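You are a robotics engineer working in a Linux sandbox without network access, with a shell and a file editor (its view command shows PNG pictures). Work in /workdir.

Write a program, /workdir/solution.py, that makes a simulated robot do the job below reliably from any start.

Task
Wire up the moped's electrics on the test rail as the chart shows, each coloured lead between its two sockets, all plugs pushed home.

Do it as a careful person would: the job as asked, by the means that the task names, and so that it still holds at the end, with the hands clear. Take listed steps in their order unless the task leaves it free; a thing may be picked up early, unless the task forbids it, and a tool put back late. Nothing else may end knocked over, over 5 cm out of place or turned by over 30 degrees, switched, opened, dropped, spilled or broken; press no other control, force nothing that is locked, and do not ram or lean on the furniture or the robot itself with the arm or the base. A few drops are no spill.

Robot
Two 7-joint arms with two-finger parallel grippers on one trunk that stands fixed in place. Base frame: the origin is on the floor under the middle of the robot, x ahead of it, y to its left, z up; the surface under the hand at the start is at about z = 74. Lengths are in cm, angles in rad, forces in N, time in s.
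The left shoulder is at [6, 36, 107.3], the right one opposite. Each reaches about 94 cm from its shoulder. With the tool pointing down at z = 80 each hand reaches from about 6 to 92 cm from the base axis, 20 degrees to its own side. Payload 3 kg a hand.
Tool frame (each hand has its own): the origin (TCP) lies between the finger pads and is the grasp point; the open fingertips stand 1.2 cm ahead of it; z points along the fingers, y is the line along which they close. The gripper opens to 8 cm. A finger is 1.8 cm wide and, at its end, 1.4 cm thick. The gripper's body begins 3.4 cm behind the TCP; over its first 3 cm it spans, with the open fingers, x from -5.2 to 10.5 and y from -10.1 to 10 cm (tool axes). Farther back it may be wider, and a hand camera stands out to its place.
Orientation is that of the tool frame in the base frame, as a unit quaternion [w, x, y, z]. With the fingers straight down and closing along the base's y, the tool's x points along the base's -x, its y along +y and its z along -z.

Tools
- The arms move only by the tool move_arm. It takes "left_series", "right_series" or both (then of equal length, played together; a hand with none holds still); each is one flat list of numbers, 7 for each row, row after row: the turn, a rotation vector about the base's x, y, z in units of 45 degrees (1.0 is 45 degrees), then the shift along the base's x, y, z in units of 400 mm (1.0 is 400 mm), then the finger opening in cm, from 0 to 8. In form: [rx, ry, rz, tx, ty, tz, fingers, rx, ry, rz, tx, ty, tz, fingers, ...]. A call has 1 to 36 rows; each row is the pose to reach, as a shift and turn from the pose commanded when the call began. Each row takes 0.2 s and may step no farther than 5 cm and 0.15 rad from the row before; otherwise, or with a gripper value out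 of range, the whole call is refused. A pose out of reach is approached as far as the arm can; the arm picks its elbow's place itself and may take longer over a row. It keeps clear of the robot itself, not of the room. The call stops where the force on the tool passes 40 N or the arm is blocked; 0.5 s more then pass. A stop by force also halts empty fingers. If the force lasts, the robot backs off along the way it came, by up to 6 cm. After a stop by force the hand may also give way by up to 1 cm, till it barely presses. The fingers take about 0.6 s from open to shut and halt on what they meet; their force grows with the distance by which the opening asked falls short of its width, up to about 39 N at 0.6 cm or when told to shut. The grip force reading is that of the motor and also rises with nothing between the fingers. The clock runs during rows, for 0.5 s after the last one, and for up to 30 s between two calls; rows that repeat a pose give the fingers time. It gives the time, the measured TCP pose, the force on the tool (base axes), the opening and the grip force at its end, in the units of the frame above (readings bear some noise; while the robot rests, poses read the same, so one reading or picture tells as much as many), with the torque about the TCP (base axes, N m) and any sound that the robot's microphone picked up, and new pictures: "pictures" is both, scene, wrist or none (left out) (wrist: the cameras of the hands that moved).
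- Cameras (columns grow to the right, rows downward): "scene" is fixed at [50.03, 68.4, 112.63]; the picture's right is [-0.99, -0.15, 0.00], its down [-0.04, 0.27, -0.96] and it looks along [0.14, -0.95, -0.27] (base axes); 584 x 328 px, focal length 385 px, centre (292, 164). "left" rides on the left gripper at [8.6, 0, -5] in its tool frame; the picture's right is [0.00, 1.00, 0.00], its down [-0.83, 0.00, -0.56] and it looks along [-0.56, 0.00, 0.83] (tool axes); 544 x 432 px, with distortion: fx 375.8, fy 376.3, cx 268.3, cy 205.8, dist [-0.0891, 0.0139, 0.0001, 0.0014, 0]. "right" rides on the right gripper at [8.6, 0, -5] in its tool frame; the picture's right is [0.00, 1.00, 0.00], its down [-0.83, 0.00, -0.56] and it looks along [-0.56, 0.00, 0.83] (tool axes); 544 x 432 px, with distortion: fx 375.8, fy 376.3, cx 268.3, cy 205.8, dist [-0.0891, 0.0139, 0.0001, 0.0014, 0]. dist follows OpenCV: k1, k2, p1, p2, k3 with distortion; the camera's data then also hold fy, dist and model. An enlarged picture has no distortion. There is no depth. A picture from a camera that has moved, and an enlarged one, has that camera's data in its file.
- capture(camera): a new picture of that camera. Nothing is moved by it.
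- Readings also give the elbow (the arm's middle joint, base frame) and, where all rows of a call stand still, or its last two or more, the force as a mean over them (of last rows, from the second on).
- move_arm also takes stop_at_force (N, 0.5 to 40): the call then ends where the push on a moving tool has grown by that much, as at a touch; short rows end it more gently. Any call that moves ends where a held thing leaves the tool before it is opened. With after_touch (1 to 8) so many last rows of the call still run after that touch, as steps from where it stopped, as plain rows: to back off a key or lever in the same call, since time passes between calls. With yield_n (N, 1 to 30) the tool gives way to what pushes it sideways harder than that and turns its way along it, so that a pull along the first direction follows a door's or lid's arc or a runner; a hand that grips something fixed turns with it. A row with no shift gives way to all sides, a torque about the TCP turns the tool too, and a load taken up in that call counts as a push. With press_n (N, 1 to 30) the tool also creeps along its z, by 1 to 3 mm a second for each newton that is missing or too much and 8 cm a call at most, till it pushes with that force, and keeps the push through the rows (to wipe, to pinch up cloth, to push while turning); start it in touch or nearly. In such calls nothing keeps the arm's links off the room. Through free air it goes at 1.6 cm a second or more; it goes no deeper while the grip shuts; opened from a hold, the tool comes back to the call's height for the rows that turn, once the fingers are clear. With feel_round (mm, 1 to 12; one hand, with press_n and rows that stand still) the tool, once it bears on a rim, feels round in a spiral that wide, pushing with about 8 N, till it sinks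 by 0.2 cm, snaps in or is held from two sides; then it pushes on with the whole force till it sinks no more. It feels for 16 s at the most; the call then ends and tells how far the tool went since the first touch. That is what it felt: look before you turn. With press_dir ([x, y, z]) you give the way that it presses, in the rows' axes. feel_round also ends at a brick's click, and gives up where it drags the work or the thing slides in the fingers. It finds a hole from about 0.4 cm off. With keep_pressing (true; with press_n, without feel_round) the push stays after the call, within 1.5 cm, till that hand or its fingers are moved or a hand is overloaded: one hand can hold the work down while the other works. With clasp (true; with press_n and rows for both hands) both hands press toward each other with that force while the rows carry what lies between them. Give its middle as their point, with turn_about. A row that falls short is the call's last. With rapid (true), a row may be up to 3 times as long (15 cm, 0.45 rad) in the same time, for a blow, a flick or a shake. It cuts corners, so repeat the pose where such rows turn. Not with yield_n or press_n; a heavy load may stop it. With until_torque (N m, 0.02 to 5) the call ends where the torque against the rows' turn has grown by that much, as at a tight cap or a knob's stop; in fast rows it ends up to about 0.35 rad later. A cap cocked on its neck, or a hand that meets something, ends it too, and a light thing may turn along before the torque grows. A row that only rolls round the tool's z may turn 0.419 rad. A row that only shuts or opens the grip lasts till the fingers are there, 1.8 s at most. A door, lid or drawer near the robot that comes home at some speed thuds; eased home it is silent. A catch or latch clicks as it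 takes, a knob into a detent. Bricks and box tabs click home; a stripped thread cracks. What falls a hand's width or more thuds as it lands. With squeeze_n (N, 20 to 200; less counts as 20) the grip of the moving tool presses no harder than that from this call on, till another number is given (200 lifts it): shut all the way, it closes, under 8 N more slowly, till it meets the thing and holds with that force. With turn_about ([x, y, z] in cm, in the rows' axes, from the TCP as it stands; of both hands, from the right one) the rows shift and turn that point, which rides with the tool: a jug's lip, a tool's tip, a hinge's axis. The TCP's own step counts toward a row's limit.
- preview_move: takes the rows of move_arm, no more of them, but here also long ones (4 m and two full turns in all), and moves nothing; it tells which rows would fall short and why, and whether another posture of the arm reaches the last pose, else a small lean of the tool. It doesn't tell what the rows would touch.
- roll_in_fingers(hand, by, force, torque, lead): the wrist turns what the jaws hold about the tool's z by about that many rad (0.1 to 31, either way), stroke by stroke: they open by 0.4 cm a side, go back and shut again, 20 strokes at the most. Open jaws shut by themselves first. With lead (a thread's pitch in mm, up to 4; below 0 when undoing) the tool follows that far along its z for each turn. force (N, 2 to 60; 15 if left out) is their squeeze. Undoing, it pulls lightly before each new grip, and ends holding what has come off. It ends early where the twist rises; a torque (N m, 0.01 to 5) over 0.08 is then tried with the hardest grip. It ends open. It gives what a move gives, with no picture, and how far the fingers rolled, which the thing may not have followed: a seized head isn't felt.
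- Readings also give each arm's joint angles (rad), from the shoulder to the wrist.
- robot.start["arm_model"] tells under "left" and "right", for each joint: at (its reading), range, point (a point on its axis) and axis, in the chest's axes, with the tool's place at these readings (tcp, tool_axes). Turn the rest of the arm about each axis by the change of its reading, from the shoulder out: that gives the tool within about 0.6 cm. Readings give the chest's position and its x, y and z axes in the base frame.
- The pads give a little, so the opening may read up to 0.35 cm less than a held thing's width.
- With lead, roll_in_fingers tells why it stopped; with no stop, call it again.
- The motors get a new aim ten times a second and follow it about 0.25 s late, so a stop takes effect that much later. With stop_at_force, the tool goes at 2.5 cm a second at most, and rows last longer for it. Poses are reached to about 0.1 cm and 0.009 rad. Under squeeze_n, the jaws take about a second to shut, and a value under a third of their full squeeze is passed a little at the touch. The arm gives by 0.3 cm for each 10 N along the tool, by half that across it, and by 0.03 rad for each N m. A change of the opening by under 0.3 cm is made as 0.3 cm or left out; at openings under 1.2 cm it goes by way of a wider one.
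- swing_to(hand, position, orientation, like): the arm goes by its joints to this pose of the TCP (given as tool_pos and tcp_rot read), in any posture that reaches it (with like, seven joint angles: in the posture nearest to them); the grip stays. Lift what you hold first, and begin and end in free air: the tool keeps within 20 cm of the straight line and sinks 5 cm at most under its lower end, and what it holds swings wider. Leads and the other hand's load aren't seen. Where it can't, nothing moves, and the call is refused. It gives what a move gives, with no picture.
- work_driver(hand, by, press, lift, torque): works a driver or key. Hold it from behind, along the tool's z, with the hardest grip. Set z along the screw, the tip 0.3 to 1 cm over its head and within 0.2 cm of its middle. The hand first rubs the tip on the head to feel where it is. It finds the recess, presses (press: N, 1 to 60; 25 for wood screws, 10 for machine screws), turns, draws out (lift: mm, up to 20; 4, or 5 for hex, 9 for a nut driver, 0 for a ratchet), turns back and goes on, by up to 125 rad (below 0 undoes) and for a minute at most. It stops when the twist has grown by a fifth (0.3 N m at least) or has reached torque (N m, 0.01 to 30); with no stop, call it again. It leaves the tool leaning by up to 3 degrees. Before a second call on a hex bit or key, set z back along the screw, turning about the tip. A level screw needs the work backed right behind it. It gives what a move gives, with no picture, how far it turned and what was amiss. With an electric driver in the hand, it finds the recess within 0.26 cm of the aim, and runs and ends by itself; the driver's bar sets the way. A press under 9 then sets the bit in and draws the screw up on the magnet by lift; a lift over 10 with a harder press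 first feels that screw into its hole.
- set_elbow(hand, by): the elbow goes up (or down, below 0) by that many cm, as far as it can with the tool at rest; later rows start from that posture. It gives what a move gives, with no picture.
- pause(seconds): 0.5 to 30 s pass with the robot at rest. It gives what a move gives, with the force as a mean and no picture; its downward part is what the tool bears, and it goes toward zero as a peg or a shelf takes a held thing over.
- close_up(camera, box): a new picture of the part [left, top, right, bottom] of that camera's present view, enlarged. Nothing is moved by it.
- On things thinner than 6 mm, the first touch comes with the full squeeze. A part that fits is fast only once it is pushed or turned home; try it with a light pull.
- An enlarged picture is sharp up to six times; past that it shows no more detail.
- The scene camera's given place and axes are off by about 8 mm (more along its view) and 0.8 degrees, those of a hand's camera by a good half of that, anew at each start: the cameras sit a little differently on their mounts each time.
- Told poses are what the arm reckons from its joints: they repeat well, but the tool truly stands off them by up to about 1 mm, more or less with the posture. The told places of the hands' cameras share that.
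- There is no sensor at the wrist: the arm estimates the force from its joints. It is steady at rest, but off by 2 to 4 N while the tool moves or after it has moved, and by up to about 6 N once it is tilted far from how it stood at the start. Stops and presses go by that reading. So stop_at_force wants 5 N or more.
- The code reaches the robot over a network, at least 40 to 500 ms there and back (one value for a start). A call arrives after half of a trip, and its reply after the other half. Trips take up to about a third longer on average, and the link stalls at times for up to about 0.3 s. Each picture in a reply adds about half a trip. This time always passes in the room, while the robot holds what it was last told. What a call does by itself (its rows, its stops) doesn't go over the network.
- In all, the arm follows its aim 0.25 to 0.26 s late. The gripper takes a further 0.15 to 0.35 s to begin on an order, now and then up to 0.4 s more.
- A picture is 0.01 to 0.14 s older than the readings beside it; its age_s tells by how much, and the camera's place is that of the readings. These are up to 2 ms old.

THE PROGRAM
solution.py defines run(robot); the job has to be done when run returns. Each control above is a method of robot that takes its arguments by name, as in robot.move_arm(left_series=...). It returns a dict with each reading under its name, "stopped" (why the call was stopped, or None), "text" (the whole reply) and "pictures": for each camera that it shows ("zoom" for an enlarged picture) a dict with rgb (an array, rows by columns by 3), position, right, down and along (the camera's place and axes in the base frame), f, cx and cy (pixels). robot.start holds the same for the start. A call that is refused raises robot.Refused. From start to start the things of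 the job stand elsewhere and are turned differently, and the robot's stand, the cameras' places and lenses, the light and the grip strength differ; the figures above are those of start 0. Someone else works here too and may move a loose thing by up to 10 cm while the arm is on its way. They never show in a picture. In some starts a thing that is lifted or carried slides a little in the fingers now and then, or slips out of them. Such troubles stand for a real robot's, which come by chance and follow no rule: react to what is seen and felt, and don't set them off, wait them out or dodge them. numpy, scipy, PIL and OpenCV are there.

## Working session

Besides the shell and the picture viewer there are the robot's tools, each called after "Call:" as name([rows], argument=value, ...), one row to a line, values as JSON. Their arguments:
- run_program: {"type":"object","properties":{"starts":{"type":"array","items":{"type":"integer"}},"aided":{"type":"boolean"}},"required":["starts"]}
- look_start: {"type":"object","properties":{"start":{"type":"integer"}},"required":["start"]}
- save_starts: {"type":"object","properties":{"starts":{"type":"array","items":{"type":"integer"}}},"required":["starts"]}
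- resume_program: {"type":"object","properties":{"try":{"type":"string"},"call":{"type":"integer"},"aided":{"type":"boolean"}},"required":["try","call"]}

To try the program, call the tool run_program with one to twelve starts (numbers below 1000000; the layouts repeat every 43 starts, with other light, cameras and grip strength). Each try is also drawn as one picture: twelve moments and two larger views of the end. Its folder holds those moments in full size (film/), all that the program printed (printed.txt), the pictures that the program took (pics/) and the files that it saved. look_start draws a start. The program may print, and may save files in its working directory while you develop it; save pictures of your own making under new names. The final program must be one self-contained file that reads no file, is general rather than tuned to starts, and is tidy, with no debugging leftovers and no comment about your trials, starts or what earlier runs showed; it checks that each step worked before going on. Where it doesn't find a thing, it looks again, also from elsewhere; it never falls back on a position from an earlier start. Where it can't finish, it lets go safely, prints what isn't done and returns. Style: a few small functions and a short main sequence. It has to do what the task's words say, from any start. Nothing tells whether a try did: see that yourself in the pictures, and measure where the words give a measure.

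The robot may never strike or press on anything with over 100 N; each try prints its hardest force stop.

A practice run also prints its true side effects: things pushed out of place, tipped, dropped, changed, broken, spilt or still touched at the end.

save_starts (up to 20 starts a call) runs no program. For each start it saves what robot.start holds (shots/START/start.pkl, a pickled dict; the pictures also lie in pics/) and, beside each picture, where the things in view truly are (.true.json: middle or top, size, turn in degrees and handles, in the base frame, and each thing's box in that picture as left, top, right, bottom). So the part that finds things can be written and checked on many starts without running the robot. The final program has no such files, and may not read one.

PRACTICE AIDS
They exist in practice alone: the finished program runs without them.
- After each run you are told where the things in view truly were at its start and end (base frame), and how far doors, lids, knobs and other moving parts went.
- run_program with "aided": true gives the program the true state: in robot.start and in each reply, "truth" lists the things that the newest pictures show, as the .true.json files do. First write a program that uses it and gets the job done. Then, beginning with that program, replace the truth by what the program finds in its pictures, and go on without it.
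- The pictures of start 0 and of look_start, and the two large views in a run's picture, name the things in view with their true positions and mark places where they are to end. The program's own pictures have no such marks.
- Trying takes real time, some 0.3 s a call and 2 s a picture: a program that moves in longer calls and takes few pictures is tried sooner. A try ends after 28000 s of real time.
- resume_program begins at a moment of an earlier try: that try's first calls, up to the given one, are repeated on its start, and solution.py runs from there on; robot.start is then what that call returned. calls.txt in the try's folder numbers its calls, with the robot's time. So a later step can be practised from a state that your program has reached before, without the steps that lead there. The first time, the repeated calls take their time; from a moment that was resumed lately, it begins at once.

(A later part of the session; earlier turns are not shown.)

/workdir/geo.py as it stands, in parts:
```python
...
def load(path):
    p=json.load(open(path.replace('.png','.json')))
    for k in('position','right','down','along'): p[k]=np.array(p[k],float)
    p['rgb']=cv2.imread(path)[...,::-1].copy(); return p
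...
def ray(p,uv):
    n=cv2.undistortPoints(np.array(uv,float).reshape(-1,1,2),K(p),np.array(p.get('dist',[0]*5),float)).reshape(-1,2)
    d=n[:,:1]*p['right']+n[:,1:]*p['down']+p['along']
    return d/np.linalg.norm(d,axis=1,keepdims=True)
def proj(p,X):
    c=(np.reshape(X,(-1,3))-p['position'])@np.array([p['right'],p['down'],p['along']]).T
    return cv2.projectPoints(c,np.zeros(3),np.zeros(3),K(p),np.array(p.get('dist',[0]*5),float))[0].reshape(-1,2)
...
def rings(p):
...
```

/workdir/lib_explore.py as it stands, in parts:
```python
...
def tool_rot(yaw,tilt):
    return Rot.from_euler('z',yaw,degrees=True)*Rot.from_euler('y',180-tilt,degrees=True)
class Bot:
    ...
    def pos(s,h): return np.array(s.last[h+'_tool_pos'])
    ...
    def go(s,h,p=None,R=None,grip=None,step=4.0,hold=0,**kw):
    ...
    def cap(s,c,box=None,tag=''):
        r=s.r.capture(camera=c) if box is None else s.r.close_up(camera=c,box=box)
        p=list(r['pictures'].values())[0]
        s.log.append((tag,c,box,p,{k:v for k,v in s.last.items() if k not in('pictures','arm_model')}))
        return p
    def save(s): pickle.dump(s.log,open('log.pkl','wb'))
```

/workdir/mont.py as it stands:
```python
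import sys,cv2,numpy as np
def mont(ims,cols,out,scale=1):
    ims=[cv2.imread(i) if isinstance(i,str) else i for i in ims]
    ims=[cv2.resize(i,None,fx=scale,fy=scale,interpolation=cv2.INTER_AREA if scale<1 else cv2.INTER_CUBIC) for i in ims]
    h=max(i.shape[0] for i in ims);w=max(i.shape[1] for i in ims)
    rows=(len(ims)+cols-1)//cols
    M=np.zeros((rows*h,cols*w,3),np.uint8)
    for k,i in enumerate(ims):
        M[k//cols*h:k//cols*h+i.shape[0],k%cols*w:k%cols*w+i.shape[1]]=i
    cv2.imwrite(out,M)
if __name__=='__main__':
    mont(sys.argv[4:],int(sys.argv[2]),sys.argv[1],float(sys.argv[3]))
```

View /workdir/tmp/a.png

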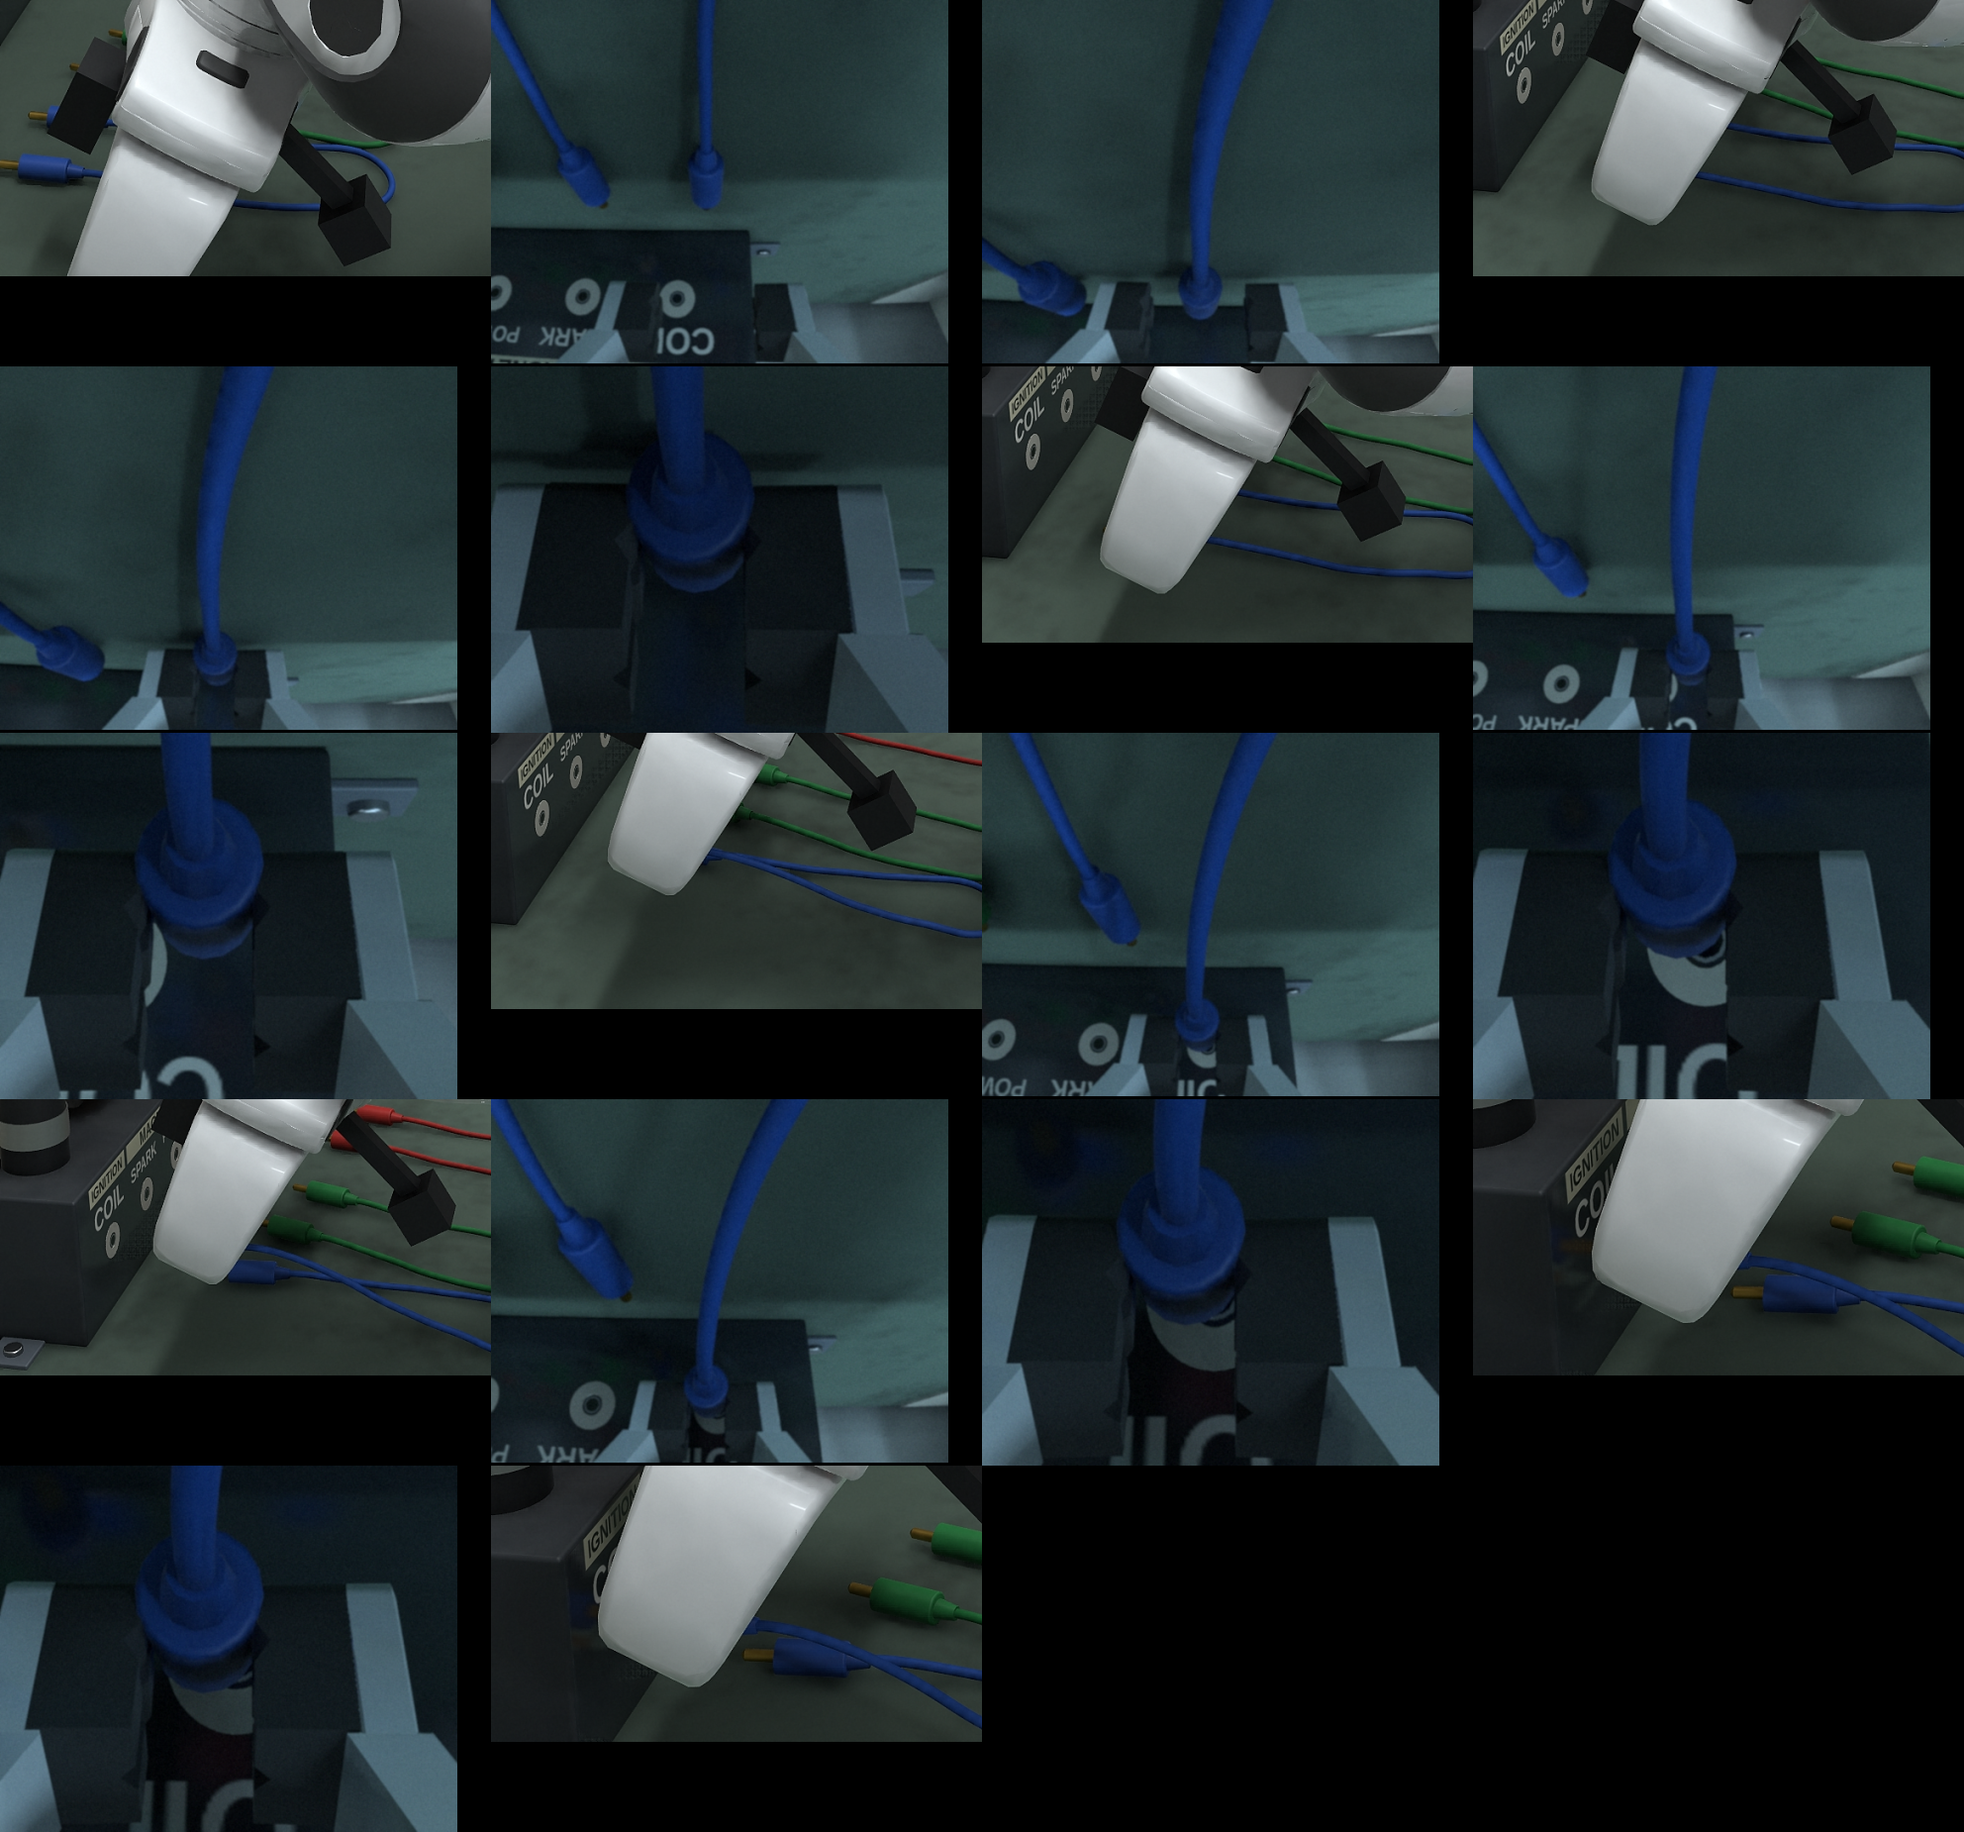

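```bash
cd /workdir; cat > t3.py <<'E'
from geo import *
from scipy.optimize import least_squares
from scipy.spatial.transform import Rotation as Rot
np.set_printoptions(precision=3,suppress=True)
d='runs/005_start0/pics/'
P={n:load(d+n+'.png') for n in ['007_right','008_zoom','010_right','011_zoom','014_right','017_right','023_left','024_zoom','027_left','000_right']}
for a,b,o in(('007_right','008_zoom',0),('010_right','011_zoom',3),('023_left','024_zoom',3)):
    ra=[c for c,s in rings(P[a])]; rb=[c for c,s in rings(P[b]) if s[1]>40]
    for i,c in enumerate(rb): print(a,proj(P[a],P[b]['position']+ray(P[b],c))[0]-ra[i+o])
idx={'007_right':[9,8,7,6,5,4,3],'010_right':[9,8,7,6,5,4,3,2,1],'014_right':[8,6,5,4,2],'017_right':[9,8,7,6],'023_left':[6,5,4,3,2,1,0],'027_left':[1,0]}
obs=[(n,k,np.array(c)) for n,I in idx.items() for k,(c,_) in zip(I,rings(P[n]))]
def cam(p,c):
    A=np.array([p['right'],p['down'],p['along']]).T; q=dict(p); q['position']=p['position']+A@c[:3]
    q['right'],q['down'],q['along']=(A@Rot.from_rotvec(c[3:6]).as_matrix()).T; q['f']=p['f']*(1+c[6]);q['fy']=p['fy']*(1+c[6]); return q
def res(x):
    r=[]
    for n,k,uv in obs:
        S=np.array([x[0],x[1],x[2]])+(4.5-k)*x[4]*np.array([-np.sin(x[3]),np.cos(x[3]),0])
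        r+=list((proj(cam(P[n],x[5:12] if 'right' in n else x[12:]),S)[0]-uv)/0.3)
    return np.r_[r,x[5:]/np.tile([.3,.3,.3,.006,.006,.006,.01],2)]
s=least_squares(res,np.r_[74.7,-10.3,78,0,5.2,np.zeros(14)]); print(s.x[:5],s.x[5:12],s.x[12:],np.std(s.fun[:-14])*.3); print(np.sqrt(np.diag(np.linalg.inv(s.jac.T@s.jac))))
print(s.fun[:-14].reshape(-1,2).T*.3)
E
python3 t3.py; cat runs/006_start0/calls.txt | tail -16
```

```text
007_right [ 6.823 -1.891]
007_right [ 7.248 -1.902]
007_right [ 7.72 -1.82]
007_right [ 8.329 -1.83 ]
010_right [-3.458  0.22 ]
010_right [-3.424  0.181]
010_right [-3.346  0.212]
010_right [-3.475  0.158]
023_left [4.681 2.197]
023_left [4.072 2.277]
023_left [3.628 2.21 ]
023_left [3.315 2.367]
[ 74.533 -10.506  77.779   0.      5.201] [ 0.036 -0.333  0.146 -0.    -0.006  0.004  0.002] [-0.041 -0.4    0.166  0.002 -0.007 -0.004 -0.002] 0.1640560111674407
[0.1   0.217 0.178 0.001 0.004 0.214 0.158 0.115 0.002 0.001 0.001 0.003
 0.214 0.174 0.169 0.003 0.002 0.001 0.005]
[[ 0.124  0.143  0.128  0.114 -0.013  0.018  0.066 -0.159 -0.214 -0.224
  -0.168 -0.199 -0.145 -0.174 -0.103 -0.047  0.537  0.264  0.078  0.035
  -0.022 -0.097 -0.212 -0.575  0.714  0.035 -0.117  0.001  0.025 -0.042
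  -0.063  0.052  0.028  0.04 ]
 [ 0.103  0.074  0.17   0.153  0.049 -0.005  0.119 -0.067  0.047 -0.104
  -0.125 -0.149 -0.09  -0.15   0.058  0.086  0.011 -0.063 -0.021  0.031
  -0.042 -0.045 -0.02   0.018 -0.008 -0.025  0.106  0.008 -0.074  0.002
  -0.021  0.087 -0.045 -0.035]]
16 19.4 s move_arm
17 19.7 s capture
18 20.2 s close_up
19 20.6 s close_up
20 21.8 s move_arm
21 22.1 s capture
22 22.6 s close_up
23 23.1 s close_up
24 24.6 s move_arm
25 24.9 s capture
26 25.4 s close_up
27 25.9 s close_up
28 27.8 s move_arm
29 28.1 s close_up
30 28.5 s close_up
31 30.0 s pause
```

```bash
cd /workdir; d=runs/005_start0/pics; for n in 007_right 008_zoom 010_right 011_zoom 023_left 024_zoom; do cat $d/$n.json; echo; done; python3 -c "
import pickle
L=pickle.load(open('runs/005_start0/log.pkl','rb'))
for t,c,box,p,r in L[2:6]: print(c,box,{k:v for k,v in p.items() if k!='rgb'}, r['right_tool_pos'],r['right_tcp_rot'])
"
```

```text
{"position": [48.12, -25.03, 96.79], "right": [0.0038, 1.0, 0.0004], "down": [0.5839, -0.0025, 0.8119], "along": [0.8119, -0.0028, -0.5839], "f": 375.8, "cx": 268.3, "cy": 205.8, "fy": 376.3, "dist": [-0.0891, 0.0139, 0.0001, 0.0014, 0], "model": "radial", "age_s": 0.018}
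{"position": [48.11, -25.01, 96.79], "right": [0.0029, 1.0, 0.0003], "down": [0.5837, -0.0019, 0.812], "along": [0.812, -0.0022, -0.5837], "f": 736.2, "cx": 264.9, "cy": 196.9, "age_s": 0.036}
{"position": [48.18, -12.09, 96.74], "right": [-0.0059, 1.0, -0.0011], "down": [0.5845, 0.0043, 0.8113], "along": [0.8113, 0.0041, -0.5845], "f": 375.8, "cx": 268.3, "cy": 205.8, "fy": 376.3, "dist": [-0.0891, 0.0139, 0.0001, 0.0014, 0], "model": "radial", "age_s": 0.046}
{"position": [48.18, -12.1, 96.74], "right": [-0.0059, 1.0, -0.0008], "down": [0.5844, 0.0042, 0.8114], "along": [0.8114, 0.0042, -0.5844], "f": 736.2, "cx": 264.9, "cy": 196.9, "age_s": 0.042}
{"position": [48.31, 4.98, 96.83], "right": [0.0016, 1.0, -0.0018], "down": [0.5872, 0.0005, 0.8094], "along": [0.8094, -0.0023, -0.5872], "f": 375.8, "cx": 268.3, "cy": 205.8, "fy": 376.3, "dist": [-0.0891, 0.0139, 0.0001, 0.0014, 0], "model": "radial", "age_s": 0.028}
{"position": [48.32, 4.99, 96.83], "right": [0.0015, 1.0, -0.0022], "down": [0.587, 0.0009, 0.8096], "along": [0.8096, -0.0025, -0.587], "f": 736.2, "cx": 264.9, "cy": 196.9, "age_s": 0.047}
right None {'position': array([ 48.12, -25.03,  96.79]), 'right': array([3.8e-03, 1.0e+00, 4.0e-04]), 'down': array([ 0.5839, -0.0025,  0.8119]), 'along': array([ 0.8119, -0.0028, -0.5839]), 'f': 375.8, 'cx': 268.3, 'cy': 205.8, 'fy': 376.3, 'dist': array([-0.0891,  0.0139,  0.0001,  0.0014,  0.    ]), 'model': 'radial', 'age_s': 0.018} [57.94, -24.99, 95.08] [0.174, 0.003, 0.985, -0.001]
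right [136, 108, 408, 324] {'position': array([ 48.11, -25.01,  96.79]), 'right': array([2.9e-03, 1.0e+00, 3.0e-04]), 'down': array([ 0.5837, -0.0019,  0.812 ]), 'along': array([ 0.812 , -0.0022, -0.5837]), 'f': 736.2, 'cx': 264.9, 'cy': 196.9, 'age_s': 0.036} [57.94, -24.99, 95.08] [0.174, 0.003, 0.985, -0.001]
right None {'position': array([ 48.18, -12.09,  96.74]), 'right': array([-0.0059,  1.    , -0.0011]), 'down': array([0.5845, 0.0043, 0.8113]), 'along': array([ 0.8113,  0.0041, -0.5845]), 'f': 375.8, 'cx': 268.3, 'cy': 205.8, 'fy': 376.3, 'dist': array([-0.0891,  0.0139,  0.0001,  0.0014,  0.    ]), 'model': 'radial', 'age_s': 0.046} [58.04, -12.04, 94.95] [0.174, -0.002, 0.985, -0.002]
right [136, 108, 408, 324] {'position': array([ 48.18, -12.1 ,  96.74]), 'right': array([-5.9e-03,  1.0e+00, -8.0e-04]), 'down': array([0.5844, 0.0042, 0.8114]), 'along': array([ 0.8114,  0.0042, -0.5844]), 'f': 736.2, 'cx': 264.9, 'cy': 196.9, 'age_s': 0.042} [58.04, -12.04, 94.95] [0.174, -0.002, 0.985, -0.002]
```

```bash
cd /workdir; sed -i "s/P\[b\]\['position'\]+ray(P\[b\],c)/P[b]['position']+32*ray(P[b],c)/" t3.py; python3 t3.py | head -12
cat lib_explore.py > solution.py; cat >> solution.py <<'E'
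def run(robot):
    b=Bot(robot); b.grip['left']=0
    R=tool_rot(0,25)
    h='left'
    # map the tolerance of the socket
    for dy,dz in [(0.35,0),(0.2,0),(0.5,0),(0.35,0.15),(0.35,-0.15),(0.35,0.3),(0.35,-0.3)]:
        b.go(h,[70.7,13.1+dy,79.03+dz],R,hold=1); b.go(h,[70.7,13.1+dy,79.03+dz],R,hold=1)
        b.go(h,[71.7,13.1+dy,79.03+dz],R,step=0.15,stop_at_force=8)
        print('   ',dy,dz)
        b.go(h,[70.5,13.1+dy,79.03+dz],R,step=0.5)
    b.go(h,[70.7,13.45,79.03],R,hold=1);b.go(h,[70.7,13.45,79.03],R,hold=1)
    b.cap(h,[178,288,358,432])
    for x in np.arange(71,73.3,0.2):
        b.go(h,[x,13.45,79.03],R,hold=2); print(b.last['text'].split('\n')[-1], b.last.get('left_mean force'))
        if b.last['left_force'][0]<-30: break
    print(b.last['text'])
    b.cap(h,[178,288,358,432])
    b.go(h,grip=2.2,hold=3)
    b.go(h,b.pos(h)-R.apply([0,0,5]),R); b.cap(h); b.cap('scene',[160,220,320,310])
    b.save()
E
```

```text
007_right [0.197 0.296]
007_right [0.222 0.239]
007_right [0.221 0.319]
007_right [0.262 0.351]
010_right [0.208 0.237]
010_right [0.217 0.197]
010_right [0.313 0.227]
010_right [0.242 0.172]
023_left [0.362 0.064]
023_left [0.262 0.187]
023_left [0.281 0.118]
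023_left [0.403 0.231]
```

Call:
resume_program(try="006_start0", call=24)

```text
start 0: the program ran to its end; ended at 82 s after 41 calls; force stops 0; side effects: none; picture: runs/007_start0/film.png
truly, at the start (base frame, cm): blue lead middle [56.9, 13.1, 74.3]; blue plug middle [67.7, 15.2, 74.6], turned -92.0 degrees; blue plug middle [67.6, 10.4, 74.6], turned -92.0 degrees; yellow lead middle [54.3, -22.6, 74.3]; yellow plug middle [65.1, -20.4, 74.6], turned -91.0 degrees; yellow plug middle [65.0, -25.2, 74.6], turned -91.0 degrees; green lead middle [55.8, 6.0, 74.3]; green plug middle [66.8, 5.3, 74.6], turned -106.0 degrees; green plug middle [65.5, 0.7, 74.6], turned -106.0 degrees; white lead middle [57.7, -36.1, 74.3]; white plug middle [66.2, -29.1, 74.6], turned -63.0 degrees; white plug middle [68.4, -33.4, 74.6], turned -63.0 degrees; red lead middle [54.5, -7.1, 74.3]; red plug middle [65.5, -6.9, 74.6], turned -101.0 degrees; red plug middle [64.5, -11.6, 74.6], turned -101.0 degrees; wiring chart middle [93.2, -5.7, 95.8], turned -94.0 degrees
truly, at the end (base frame, cm): blue lead middle [60.4, 13.3, 74.3]; blue plug middle [72.0, 13.1, 74.7], turned -101.0 degrees; blue plug middle [69.9, 9.4, 74.7], turned -92.0 degrees; yellow lead middle [54.3, -22.6, 74.3]; yellow plug middle [65.1, -20.4, 74.6], turned -91.0 degrees; yellow plug middle [65.0, -25.2, 74.6], turned -91.0 degrees; green lead middle [55.8, 6.0, 74.3]; green plug middle [66.8, 5.3, 74.6], turned -106.0 degrees; green plug middle [65.5, 0.7, 74.6], turned -106.0 degrees; white lead middle [57.7, -36.1, 74.3]; white plug middle [66.2, -29.1, 74.6], turned -63.0 degrees; white plug middle [68.4, -33.4, 74.6], turned -63.0 degrees; red lead middle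 [54.5, -7.1, 74.3]; red plug middle [65.5, -6.9, 74.6], turned -101.0 degrees; red plug middle [64.5, -11.6, 74.6], turned -101.0 degrees; wiring chart middle [93.2, -5.7, 95.8], turned -94.0 degrees
 78.87] [-0.5, -0.6, -0.8] 1.12 None
go left [70.72, 13.42, 79.32] [-1.5, -0.8, -2.0] 1.12 None
go left [70.69, 13.47, 79.34] [-0.9, -0.1, -2.2] 1.12 None
go left [71.53, 13.45, 79.28] [-5.2, -1.5, -0.4] 1.12 None
    0.35 0.3
go left [70.68, 13.43, 79.39] [0.7, -0.4, -0.7] 1.12 None
go left [70.72, 13.48, 78.69] [-1.3, 0.2, -0.6] 1.12 None
go left [70.66, 13.46, 78.81] [-0.4, 0.4, 0.6] 1.12 None
go left [71.15, 13.38, 78.71] [-1.3, -0.9, -0.4] 1.12 stopped in row 6 (left hand): the force on the tool changed by as much as was asked; the commanded pose now lies on the row's line, as far along as the tool got
    0.35 -0.3
go left [70.55, 13.46, 78.78] [0.0, 0.7, -0.7] 1.12 None
go left [70.68, 13.47, 78.97] [-0.4, 0.8, -0.4] 1.12 None
go left [70.67, 13.48, 79.08] [-0.8, 0.7, -0.7] 1.12 None
go left [71.04, 13.42, 78.96] [-1.9, 0.6, -0.5] 1.12 None
chest axes: [[1.0, 0.0, 0.0], [0.0, 1.0, 0.0], [0.0, 0.0, 1.0]] [-1.83, 0.61, -0.47]
go left [71.13, 13.43, 79.07] [-1.9, 0.4, -0.8] 1.12 None
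chest axes: [[1.0, 0.0, 0.0], [0.0, 1.0, 0.0], [0.0, 0.0, 1.0]] [-1.92, 0.41, -0.69]
go left [71.14, 13.42, 79.04] [-9.7, 0.6, 0.8] 1.12 None
chest axes: [[1.0, 0.0, 0.0002], [0.0, 1.0, 0.0], [-0.0002, 0.0, 1.0]] [-9.82, 0.8, 1.08]
go left [71.18, 13.41, 78.84] [-22.0, 1.3, 2.7] 1.12 None
chest axes: [[1.0, 0.0, 0.0005], [0.0, 1.0, 0.0], [-0.0005, 0.0, 1.0]] [-21.83, 1.38, 2.67]
go left [71.43, 13.42, 78.82] [-31.7, 2.1, -0.5] 1.12 None
chest axes: [[1.0, 0.0, 0.0007], [0.0, 1.0, 0.0], [-0.0007, 0.0, 1.0]] [-31.54, 1.53, -0.7]
clock: 76.7
left_tool_pos: [71.43, 13.42, 78.82]
left_tcp_rot: [0.208, 0.002, 0.978, 0.002]
left_force: [-31.7, 2.1, -0.5]
left_mean force: [-31.54, 1.53, -0.7]
left_torque: [0.14, 0.4, 0.14]
left_grip_width: 1.12
left_grip_force: 38.6
left_joint angles: [0.459, 0.768, -0.155, 1.873, -0.349, 0.122, 0.702]
left_elbow: [31.49, 24.8, 124.38]
right_tool_pos: [49.88, -30.02, 105.03]
right_tcp_rot: [0.0, -0.001, 1.0, 0.0]
right_force: [-0.6, -0.9, -0.6]
right_mean force: [-0.64, -0.87, -0.55]
right_torque: [0.05, -0.09, -0.11]
right_grip_width: 7.99
right_grip_force: 0.0
right_joint angles: [0.038, -0.288, 0.094, 2.44, 0.031, 0.99, 0.108]
right_elbow: [4.91, -35.31, 139.9]
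left joints allow a turn about the tool's z of: [4.887, -2.443]
chest position: [-0.04, -0.01, 107.32]
chest axes: [[1.0, 0.0, 0.0007], [0.0, 1.0, 0.0], [-0.0007, 0.0, 1.0]]
go left [71.47, 13.43, 78.8] [-1.0, -0.4, -0.7] 2.21 None
go left [70.4, 13.6, 83.74] [-0.4, -0.1, 0.2] 2.21 None
```

```bash
cd /workdir; grep -E "^go|^    " runs/007_start0/printed.txt | cut -c1-100 | head -36; ls runs/007_start0/pics; python3 mont.py tmp/a.png 2 1 $(ls runs/007_start0/pics/*.png | tail -4)
```

```text
go left [70.73, 13.4, 79.1] [-0.3, -0.3, -1.3] 1.12 None
go left [70.7, 13.54, 78.93] [-0.9, -0.6, 0.0] 1.12 None
go left [71.47, 13.42, 79.0] [-4.4, 0.0, 0.2] 1.12 None
    0.35 0
go left [70.72, 13.43, 79.07] [-1.1, 1.4, -0.8] 1.12 None
go left [70.66, 13.3, 79.07] [-1.5, 0.5, -0.3] 1.12 None
go left [70.75, 13.34, 79.06] [-1.2, -0.6, 0.1] 1.12 None
go left [71.35, 13.38, 78.97] [-1.1, 1.1, 0.4] 1.12 stopped in row 7 (left hand): the force on the t
    0.2 0
go left [70.51, 13.21, 79.09] [-0.6, -0.3, -0.3] 1.12 None
go left [70.68, 13.52, 78.94] [-0.4, -0.9, 0.4] 1.12 None
go left [70.74, 13.68, 79.07] [-1.3, -0.1, -1.3] 1.12 None
go left [71.42, 13.48, 78.99] [-0.4, -2.3, -1.3] 1.12 stopped in row 7 (left hand): the force on the
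    0.5 0
go left [70.53, 13.74, 79.13] [0.2, -1.1, -0.2] 1.12 None
go left [70.65, 13.44, 79.11] [-1.3, 0.0, 0.0] 1.12 None
go left [70.66, 13.46, 79.21] [-0.9, -0.4, -0.9] 1.12 None
go left [71.55, 13.44, 79.13] [-4.8, -1.1, -1.6] 1.12 None
    0.35 0.15
go left [70.65, 13.46, 79.27] [-0.9, -1.0, -1.0] 1.12 None
go left [70.73, 13.45, 78.81] [-1.1, 0.0, 0.1] 1.12 None
go left [70.71, 13.44, 78.93] [-0.6, 0.5, 0.1] 1.12 None
go left [71.12, 13.45, 78.9] [-1.5, 0.4, -0.4] 1.12 stopped in row 7 (left hand): the force on the t
    0.35 -0.15
go left [70.51, 13.48, 78.87] [-0.5, -0.6, -0.8] 1.12 None
go left [70.72, 13.42, 79.32] [-1.5, -0.8, -2.0] 1.12 None
go left [70.69, 13.47, 79.34] [-0.9, -0.1, -2.2] 1.12 None
go left [71.53, 13.45, 79.28] [-5.2, -1.5, -0.4] 1.12 None
    0.35 0.3
go left [70.68, 13.43, 79.39] [0.7, -0.4, -0.7] 1.12 None
go left [70.72, 13.48, 78.69] [-1.3, 0.2, -0.6] 1.12 None
go left [70.66, 13.46, 78.81] [-0.4, 0.4, 0.6] 1.12 None
go left [71.15, 13.38, 78.71] [-1.3, -0.9, -0.4] 1.12 stopped in row 6 (left hand): the force on the
    0.35 -0.3
go left [70.55, 13.46, 78.78] [0.0, 0.7, -0.7] 1.12 None
go left [70.68, 13.47, 78.97] [-0.4, 0.8, -0.4] 1.12 None
068_zoom.json
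068_zoom.png
075_zoom.json
075_zoom.png
079_left.json
079_left.png
080_zoom.json
080_zoom.png
```

View /workdir/tmp/a.png

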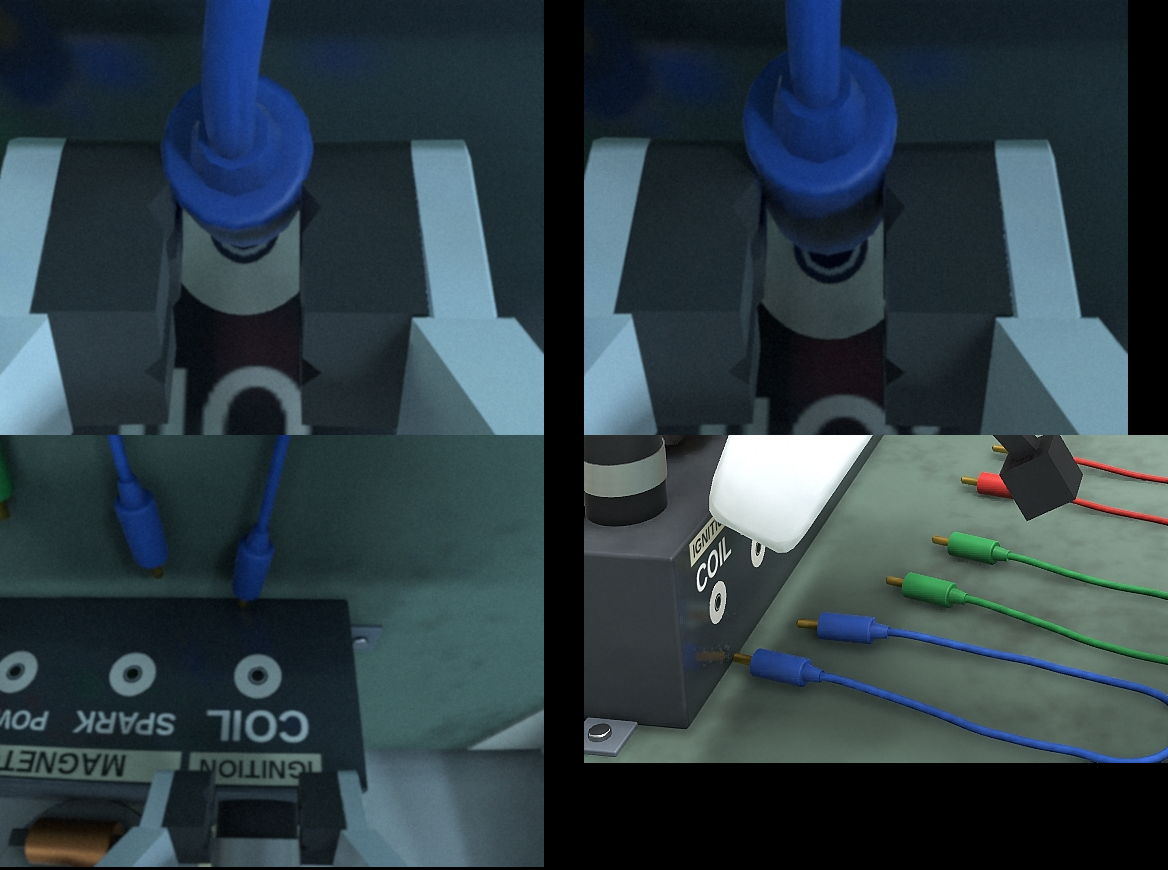

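```bash
cd /workdir; mkdir -p src; cat > src/00_head.py <<'E'
"""Wires the moped's test rail: five leads, ten plugs, each pushed home into the socket that the chart gives it."""
import cv2
import numpy as np
from scipy.optimize import least_squares
from scipy.spatial.transform import Rotation

# The sockets from left to right, and the chart.
SOCKETS = ["COIL", "SPARK", "POWER", "HORN", "FEED", "BEEP", "DIP", "REAR", "HEAD", "TAIL"]
CHART = {"blue": ("SPARK", "COIL"), "yellow": ("POWER", "FEED"), "green": ("BEEP", "HORN"),
         "white": ("DIP", "HEAD"), "red": ("REAR", "TAIL")}

# Sizes in cm.
TABLE_Z = 74.0
SOCKET_Z, SOCKET_PITCH, RING_RADIUS = TABLE_Z + 4.0, 5.2, 0.95
UP = np.array([0.0, 0.0, 1.0])


class Trouble(Exception):
    """A step did not work out."""


def heading(yaw):
    return np.array([np.cos(yaw), np.sin(yaw), 0.0])


def hand_turn(yaw, tilt):
    """Fingers down, then tipped toward the heading yaw by tilt; the camera is behind them."""
    return Rotation.from_euler("z", yaw) * Rotation.from_euler("y", np.pi - tilt)


def wrap(angle):
    return (angle + np.pi) % (2 * np.pi) - np.pi


E
cat > src/10_view.py <<'E'
# ---------------------------------------------------------------- cameras and arms

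class View:
    """A picture with its camera; mount is the camera's shift and turn from its told place."""

    def __init__(self, picture, mount=np.zeros(6)):
        self.picture, self.rgb = picture, picture["rgb"]
        axes = np.array([picture["right"], picture["down"], picture["along"]], float).T
        self.eye = np.array(picture["position"], float) + axes @ mount[:3]
        self.axes = axes @ Rotation.from_rotvec(mount[3:]).as_matrix()
        self.focal = np.array([picture["f"], picture.get("fy", picture["f"])])
        self.centre = np.array([picture["cx"], picture["cy"]]) - 0.5
        self.dist = np.array(picture.get("dist", np.zeros(5)), float)

    def depth(self, points):
        return (np.asarray(points) - self.eye) @ self.axes[:, 2]

    def pixels(self, points):
        local = (np.asarray(points) - self.eye) @ self.axes
        flat = np.clip(local[..., :2] / np.maximum(local[..., 2:], 0.1), -1.3, 1.3)
        x, y = flat[..., 0], flat[..., 1]
        r2, (k1, k2, p1, p2, k3) = x * x + y * y, self.dist
        gain = 1 + r2 * (k1 + r2 * (k2 + r2 * k3))
        bent = np.stack([x * gain + 2 * p1 * x * y + p2 * (r2 + 2 * x * x),
                         y * gain + 2 * p2 * x * y + p1 * (r2 + 2 * y * y)], -1)
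        return bent * self.focal + self.centre

    def shows(self, points, margin=0):
        pixels = self.pixels(points)
        return np.all((pixels >= margin) & (pixels <= np.array(self.rgb.shape[1::-1]) - 1 - margin), -1)

    def on_plane(self, pixels, z):
        """The points at height z that are seen at these pixels."""
        matrix = np.array([[self.focal[0], 0, self.centre[0]], [0, self.focal[1], self.centre[1]], [0, 0, 1]])
        flat = cv2.undistortPoints(np.array(pixels, float).reshape(-1, 1, 2), matrix, self.dist).reshape(-1, 2)
        rays = np.c_[flat, np.ones(len(flat))] @ self.axes.T
        return self.eye + rays * ((z - self.eye[2]) / np.minimum(rays[:, 2:], -1e-3))


E
cat > src/30_rail.py <<'E'
# ---------------------------------------------------------------- the rail

class Rail:
    """The row of sockets: its middle, and the heading in which plugs go in."""

    def __init__(self, middle, yaw):
        self.middle, self.yaw = np.array(middle, float), yaw
        self.inward, self.leftward = heading(yaw), heading(yaw + np.pi / 2)
        self.sockets = self.middle + np.outer(4.5 - np.arange(10), self.leftward) * SOCKET_PITCH

    def place(self, out, left, z):
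        """The point so far out from the face and so far left of the middle, at height z."""
        return (self.middle - out * self.inward + left * self.leftward) * [1, 1, 0] + z * UP

    def out(self, points):
        return (self.middle - points) @ self.inward

    def left(self, points):
        return (points - self.middle) @ self.leftward


def find_rings(view):
    """The middles (pixels) of the light rings round free sockets."""
    grey = cv2.GaussianBlur(view.rgb.astype(np.float32).mean(2), (0, 0), 0.7)
    grey = cv2.resize(grey, None, fx=2, fy=2, interpolation=cv2.INTER_CUBIC)
    found = []
    for level in np.geomspace(25, 200, 14):
        outlines, family = cv2.findContours((grey > level).astype(np.uint8), cv2.RETR_CCOMP, cv2.CHAIN_APPROX_NONE)
        for outline, (_, _, child, parent) in zip(outlines, family[0] if outlines else []):
            if parent >= 0 or child < 0 or not 40 < len(outline) < 900:
                continue
            centre, size, angle = cv2.fitEllipse(outline)
            c, s = np.cos(np.radians(angle)), np.sin(np.radians(angle))
            to_unit = np.array([[c, -s], [s, c]]) * 2 / np.maximum(size, 1)
            rim = np.linalg.norm((outline[:, 0] - centre) @ to_unit, axis=1)
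            holes = [outlines[k][:, 0] for k in np.flatnonzero(family[0][:, 3] == family[0][child, 3])]
            hole = np.linalg.norm((max(holes, key=len) - centre) @ to_unit, axis=1)
            pixel = (np.array(centre) - 0.5) / 2
            width = max(size) / 4 * view.depth(view.on_plane(pixel, SOCKET_Z)[0]) / view.focal[0]
            if rim.std() < 0.012 + 0.6 / min(size) and hole.max() < 0.62 and hole.std() < 0.09 \
                    and 0.75 < width / RING_RADIUS < 1.4:
                found.append(pixel)
    rings = []
    for pixel in found:
        same = [other for other in found if np.hypot(*(other - pixel)) < 2.5]
        if len(same) > 1 and all(np.hypot(*(ring - pixel)) > 5 for ring in rings):
            rings.append(np.median(same, axis=0))
    return np.array(rings).reshape(-1, 2)


def rail_through(points):
    """The rail whose sockets best match these points, or None unless both end sockets are among them."""
    best, most = None, 6
    for first in points:
        for last in points:
            span = first - last
            if span[1] > 0 and abs(np.linalg.norm(span) / (9 * SOCKET_PITCH) - 1) < 0.05:
                row = first - np.outer(np.arange(10) / 9, span)
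                count = np.sum(np.linalg.norm(row[:, None] - points, axis=2).min(1) < 0.7)
                if count > most:
                    best, most = Rail((first + last) / 2, np.arctan2(-span[0], span[1])), count
    return best


def match_rings(view, rail, within):
    """Pairs (socket number, pixel) for the rings seen within so many cm of a socket."""
    pairs = []
    for pixel in find_rings(view):
        gaps = np.linalg.norm(view.pixels(rail.sockets) - pixel, axis=1) * view.depth(rail.sockets) / view.focal[0]
        if gaps.min() < within:
            pairs.append((int(gaps.argmin()), pixel))
    return pairs


def calibrate(views, rail):
    """Fits the rail and the camera's mount to the rings in views from several sides."""
    seen = [(view, match_rings(view, rail, 1.5)) for view in views]
    seen = [(view, [k for k, _ in pairs], np.array([p for _, p in pairs])) for view, pairs in seen if len(pairs) > 1]
    if len(seen) < 4:
        raise Trouble("too few views of the sockets")

    def misses(x):
        sockets = Rail(x[:3], x[3]).sockets
        rings = [(View(view.picture, x[4:]).pixels(sockets[ks]) - pixels).ravel() / 0.4 for view, ks, pixels in seen]
        return np.concatenate(rings + [[(x[2] - SOCKET_Z) / 0.05], x[4:7] / 0.4, x[7:] / 0.008])

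    x = least_squares(misses, np.r_[rail.middle, rail.yaw, np.zeros(6)], loss="soft_l1", f_scale=2).x
    return Rail(x[:3], x[3]), x[4:]


E
cat > t4.py <<'E'
import pickle,time
exec(open('src/00_head.py').read()+open('src/10_view.py').read()+open('src/30_rail.py').read())
for s in range(43):
    d=pickle.load(open(f'shots/{s}/start.pkl','rb')); pts=[];n=[]
    t=time.time()
    for c in('left','right'):
        v=View(d['pictures'][c]); r=find_rings(v); n.append(len(r))
        if len(r): pts+=list(v.on_plane(r,SOCKET_Z))
    r=rail_through(np.array(pts)) if pts else None
    print(s,n,None if r is None else (r.middle.round(1),np.degrees(r.yaw).round(1)),round(time.time()-t,2))
E
python3 t4.py
```

```text
0 [3, 7] None 0.14
1 [6, 8] (array([74. ,  0.4, 78. ]), np.float64(0.3)) 0.14
2 [5, 6] (array([74.8, -0.3, 78. ]), np.float64(-0.8)) 0.12
3 [8, 9] (array([74.9,  0.2, 78. ]), np.float64(1.0)) 0.14
4 [8, 7] (array([74.2,  0.3, 78. ]), np.float64(0.2)) 0.13
5 [9, 8] (array([80.2,  5. , 78. ]), np.float64(-1.0)) 0.13
6 [8, 7] (array([79.8, -0.3, 78. ]), np.float64(0.6)) 0.13
7 [7, 8] (array([74.2,  9.9, 78. ]), np.float64(0.6)) 0.12
8 [6, 6] (array([74.6,  4.6, 78. ]), np.float64(-1.7)) 0.14
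9 [10, 6] (array([74.4, -0.2, 78. ]), np.float64(-0.1)) 0.09
10 [8, 7] (array([74.5,  0. , 78. ]), np.float64(0.5)) 0.08
11 [10, 8] (array([78.8, 10.2, 78. ]), np.float64(-0.1)) 0.09
12 [8, 7] (array([74.9, -0.3, 78. ]), np.float64(0.2)) 0.09
13 [8, 6] (array([74.1,  0.1, 78. ]), np.float64(0.3)) 0.08
14 [7, 8] (array([74.6, -0.1, 78. ]), np.float64(-0.2)) 0.08
15 [9, 7] (array([73.8, -4.7, 78. ]), np.float64(0.9)) 0.08
16 [4, 9] (array([79.5, -9.9, 78. ]), np.float64(1.5)) 0.08
17 [6, 6] (array([74.1,  0.4, 78. ]), np.float64(0.1)) 0.08
18 [8, 9] (array([74.6,  4.8, 78. ]), np.float64(0.0)) 0.08
19 [3, 9] (array([74.2, -9.9, 78. ]), np.float64(0.5)) 0.08
20 [10, 6] (array([74.7, -0.3, 78. ]), np.float64(-0.4)) 0.07
21 [9, 7] (array([74.6, 10.3, 78. ]), np.float64(-0.8)) 0.08
22 [6, 8] (array([74.3, -5. , 78. ]), np.float64(0.6)) 0.09
23 [7, 10] (array([79.1, -9.7, 78. ]), np.float64(-2.1)) 0.08
24 [8, 9] (array([ 79.4, -10. ,  78. ]), np.float64(-0.2)) 0.09
25 [8, 7] (array([ 74.5, -10. ,  78. ]), np.float64(-0.6)) 0.07
26 [5, 7] None 0.07
27 [6, 6] (array([74.7, -5.4, 78. ]), np.float64(-0.7)) 0.07
28 [6, 7] (array([75.2, -0.3, 78. ]), np.float64(0.3)) 0.1
29 [7, 8] (array([74.6, -4.7, 78. ]), np.float64(0.8)) 0.1
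30 [7, 8] (array([74.3,  0.4, 78. ]), np.float64(-0.1)) 0.11
31 [9, 9] (array([79.6, -0.1, 78. ]), np.float64(-1.6)) 0.08
32 [9, 7] (array([75.2,  5. , 78. ]), np.float64(-0.9)) 0.07
33 [7, 9] (array([79.3, -4.7, 78. ]), np.float64(-1.6)) 0.09
34 [8, 6] (array([74.6, -0.1, 78. ]), np.float64(-0.4)) 0.11
35 [6, 5] (array([74.5,  5.1, 78. ]), np.float64(-1.1)) 0.07
36 [8, 8] (array([74.8,  0. , 78. ]), np.float64(0.2)) 0.08
37 [8, 7] (array([74.4,  4.8, 78. ]), np.float64(0.4)) 0.07
38 [7, 9] (array([74.8,  0. , 78. ]), np.float64(0.2)) 0.06
39 [8, 8] (array([74.5,  0.1, 78. ]), np.float64(-1.0)) 0.08
40 [8, 8] (array([74.4, -0.2, 78. ]), np.float64(0.5)) 0.08
41 [3, 8] None 0.07
42 [6, 8] (array([79.6, -5. , 78. ]), np.float64(-0.7)) 0.1
```

```bash
cd /workdir; cat > src/20_arm.py <<'E'
class Arm:
    """One arm with its camera. aim and aim_turn are the pose that it was last told."""

    def __init__(self, robot, side):
        self.robot, self.side, self.sign = robot, side, 1 if side == "left" else -1
        self.mount, self.rail, self.opening = np.zeros(6), None, 8.0
        self.read(robot.start)
        self.aim, self.aim_turn = self.position, self.turn

    def read(self, reply):
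        w, x, y, z = reply[self.side + "_tcp_rot"]
        self.position, self.turn = np.array(reply[self.side + "_tool_pos"]), Rotation.from_quat([x, y, z, w])
        self.force, self.width = np.array(reply[self.side + "_force"]), reply[self.side + "_grip_width"]
        self.stopped = reply["stopped"]

    def series(self, poses, step=None):
        """The rows of move_arm through these poses (position, turn); without step, one long row for each."""
        rows, here, facing = [], self.aim, self.aim_turn
        for position, turn in poses:
            twist = (turn * facing.inv()).as_rotvec()
            count = int(max(np.linalg.norm(position - here) / step, np.linalg.norm(twist) / 0.14)) + 1 if step else 1
            for part in np.arange(1, count + 1) / count:
                turned = Rotation.from_rotvec(twist * part) * facing * self.aim_turn.inv()
                shift = here + (position - here) * part - self.aim
                rows += [*(turned.as_rotvec() / (np.pi / 4)), *(shift / 40), self.opening]
            here, facing = position, turn
        return [float(value) for value in rows]

    def reaches(self, *poses):
        reply = self.robot.preview_move(**{self.side + "_series": self.series(poses)})
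        print('PREVIEW', reply)
        return True

    def move(self, position=None, turn=None, opening=None, step=4.0, **options):
        """Goes straight to the pose; tells whether it got there without a stop."""
        pose = (self.aim if position is None else np.array(position, float), self.aim_turn if turn is None else turn)
        self.opening = self.opening if opening is None else opening
        while True:
            rows = self.series([pose], step)
            self.read(self.robot.move_arm(**{self.side + "_series": rows[:7 * 36]}, **options))
            last = np.array(rows[:7 * 36][-7:])
            if self.stopped:
                self.aim, self.aim_turn = self.position, self.turn
                return False
            self.aim = self.aim + 40 * last[3:6]
            self.aim_turn = Rotation.from_rotvec(last[:3] * np.pi / 4) * self.aim_turn
            if len(rows) <= 7 * 36:
                return True

    def travel(self, position, turn=None, opening=None, step=4.0):
        """A move through free air."""
        if not self.move(position, turn, opening, step) or np.linalg.norm(self.position - self.aim) > 1.0:
            self.aim, self.aim_turn = self.position, self.turn
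            raise Trouble(f"the {self.side} hand did not get to its place ({self.stopped})")

    def look(self, box=None):
        if box is None:
            return View(self.robot.capture(camera=self.side)["pictures"][self.side], self.mount)
        return View(self.robot.close_up(camera=self.side, box=box)["pictures"]["zoom"], self.mount)

    def look_at(self, point, distance, yaw, tilt):
        """Takes a picture with the point in its middle."""
        turn = hand_turn(yaw, tilt)
        self.travel(point - turn.apply(CAMERA_AT + distance * CAMERA_ALONG), turn)
        return self.look()

    def park(self):
        if self.position[2] < SAFE_Z - 1:
            self.travel([*self.aim[:2], SAFE_Z])
        self.travel([46, 46 * self.sign, 108], hand_turn(0, 0))


E
python3 - <<'E'
p='/workdir/src/00_head.py'
s=open(p).read()
s=s.replace("UP = np.array([0.0, 0.0, 1.0])","""SAFE_Z = TABLE_Z + 12
CAMERA_AT, CAMERA_ALONG = np.array([8.6, 0, -5]), np.array([-0.56, 0, 0.83])  # tool frame
UP = np.array([0.0, 0.0, 1.0])""")
open(p,'w').write(s)
E
cat > src/35_survey.py <<'E'
def find_rail(arm):
    """Looks for the row of sockets, from one place after another."""
    points = np.zeros((0, 3))
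    for x, y, z in [(76, 0, 48), (76, 15, 38), (76, -15, 38), (70, 0, 55), (84, 0, 50)]:
        view = arm.look_at(np.array([x, y, SOCKET_Z]), z, 0, np.radians(20))
        for part in [view, arm.look([0, 100, 290, 330]), arm.look([254, 100, 544, 330])]:
            rings = find_rings(part)
            points = np.r_[points, part.on_plane(rings, SOCKET_Z)] if len(rings) else points
            rail = rail_through(points)
            if rail is not None:
                return rail
    raise Trouble("the rail's sockets were not found")


def survey(arm, rail):
    """Views this arm's half of the rail from several sides, and calibrates its camera on it."""
    stations = [(0, 30, 0, 20), (4, 24, -35, 20), (8, 27, 0, -5), (14, 24, 35, 20), (14, 20, 0, 25)]
    views = [arm.look_at(rail.place(0, left * arm.sign, SOCKET_Z), distance,
                         rail.yaw + np.radians(yaw) * arm.sign, np.radians(tilt))
             for left, distance, yaw, tilt in stations]
    arm.rail, arm.mount = calibrate(views, rail)


E
cat > dev_log.py <<'E'

import pickle
class Logged:
    def __init__(s,robot): s._r=robot; s.log=[('start',{},robot.start)]
    def __getattr__(s,n):
        a=getattr(s._r,n)
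        if n in('start','Refused'): return a
        def f(**k):
            r=a(**k); s.log.append((n,k,r)); return r
        return f
    def save(s): pickle.dump(s.log,open('log.pkl','wb'))
E
cat src/00_head.py src/10_view.py src/20_arm.py src/30_rail.py src/35_survey.py dev_log.py > solution.py; cat >> solution.py <<'E'
def run(robot):
    robot=Logged(robot)
    _m=Arm.move
    def m(s,*a,**k):
        r=_m(s,*a,**k); print(s.side,s.aim.round(1),(s.position-s.aim).round(2),np.degrees((s.turn*s.aim_turn.inv()).as_rotvec()).round(1),s.stopped); return r
    Arm.move=m
    try:
        L,R=Arm(robot,'left'),Arm(robot,'right')
        R.park(); rail=find_rail(L); print('RAIL',rail.middle,rail.yaw)
        for a in (L,R):
            survey(a,rail); print('CAL',a.side,a.rail.middle.round(2),np.degrees(a.rail.yaw).round(2),a.mount.round(4))
            a.look_at(rail.place(13,12*a.sign,TABLE_Z),36,rail.yaw,np.radians(-10))
            a.look_at(rail.place(8,10*a.sign,TABLE_Z),22,rail.yaw,np.radians(0))
            a.park()
        L.reaches((np.array([60,10,90.]),hand_turn(0,.4)),(np.array([80,-30,78.]),hand_turn(0,.4)))
        L.reaches((np.array([60,10,90.]),hand_turn(0,.4)),(np.array([60,10,78.]),hand_turn(1,.4)))
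    finally: robot.save()
E
```

```text
(no output)
```

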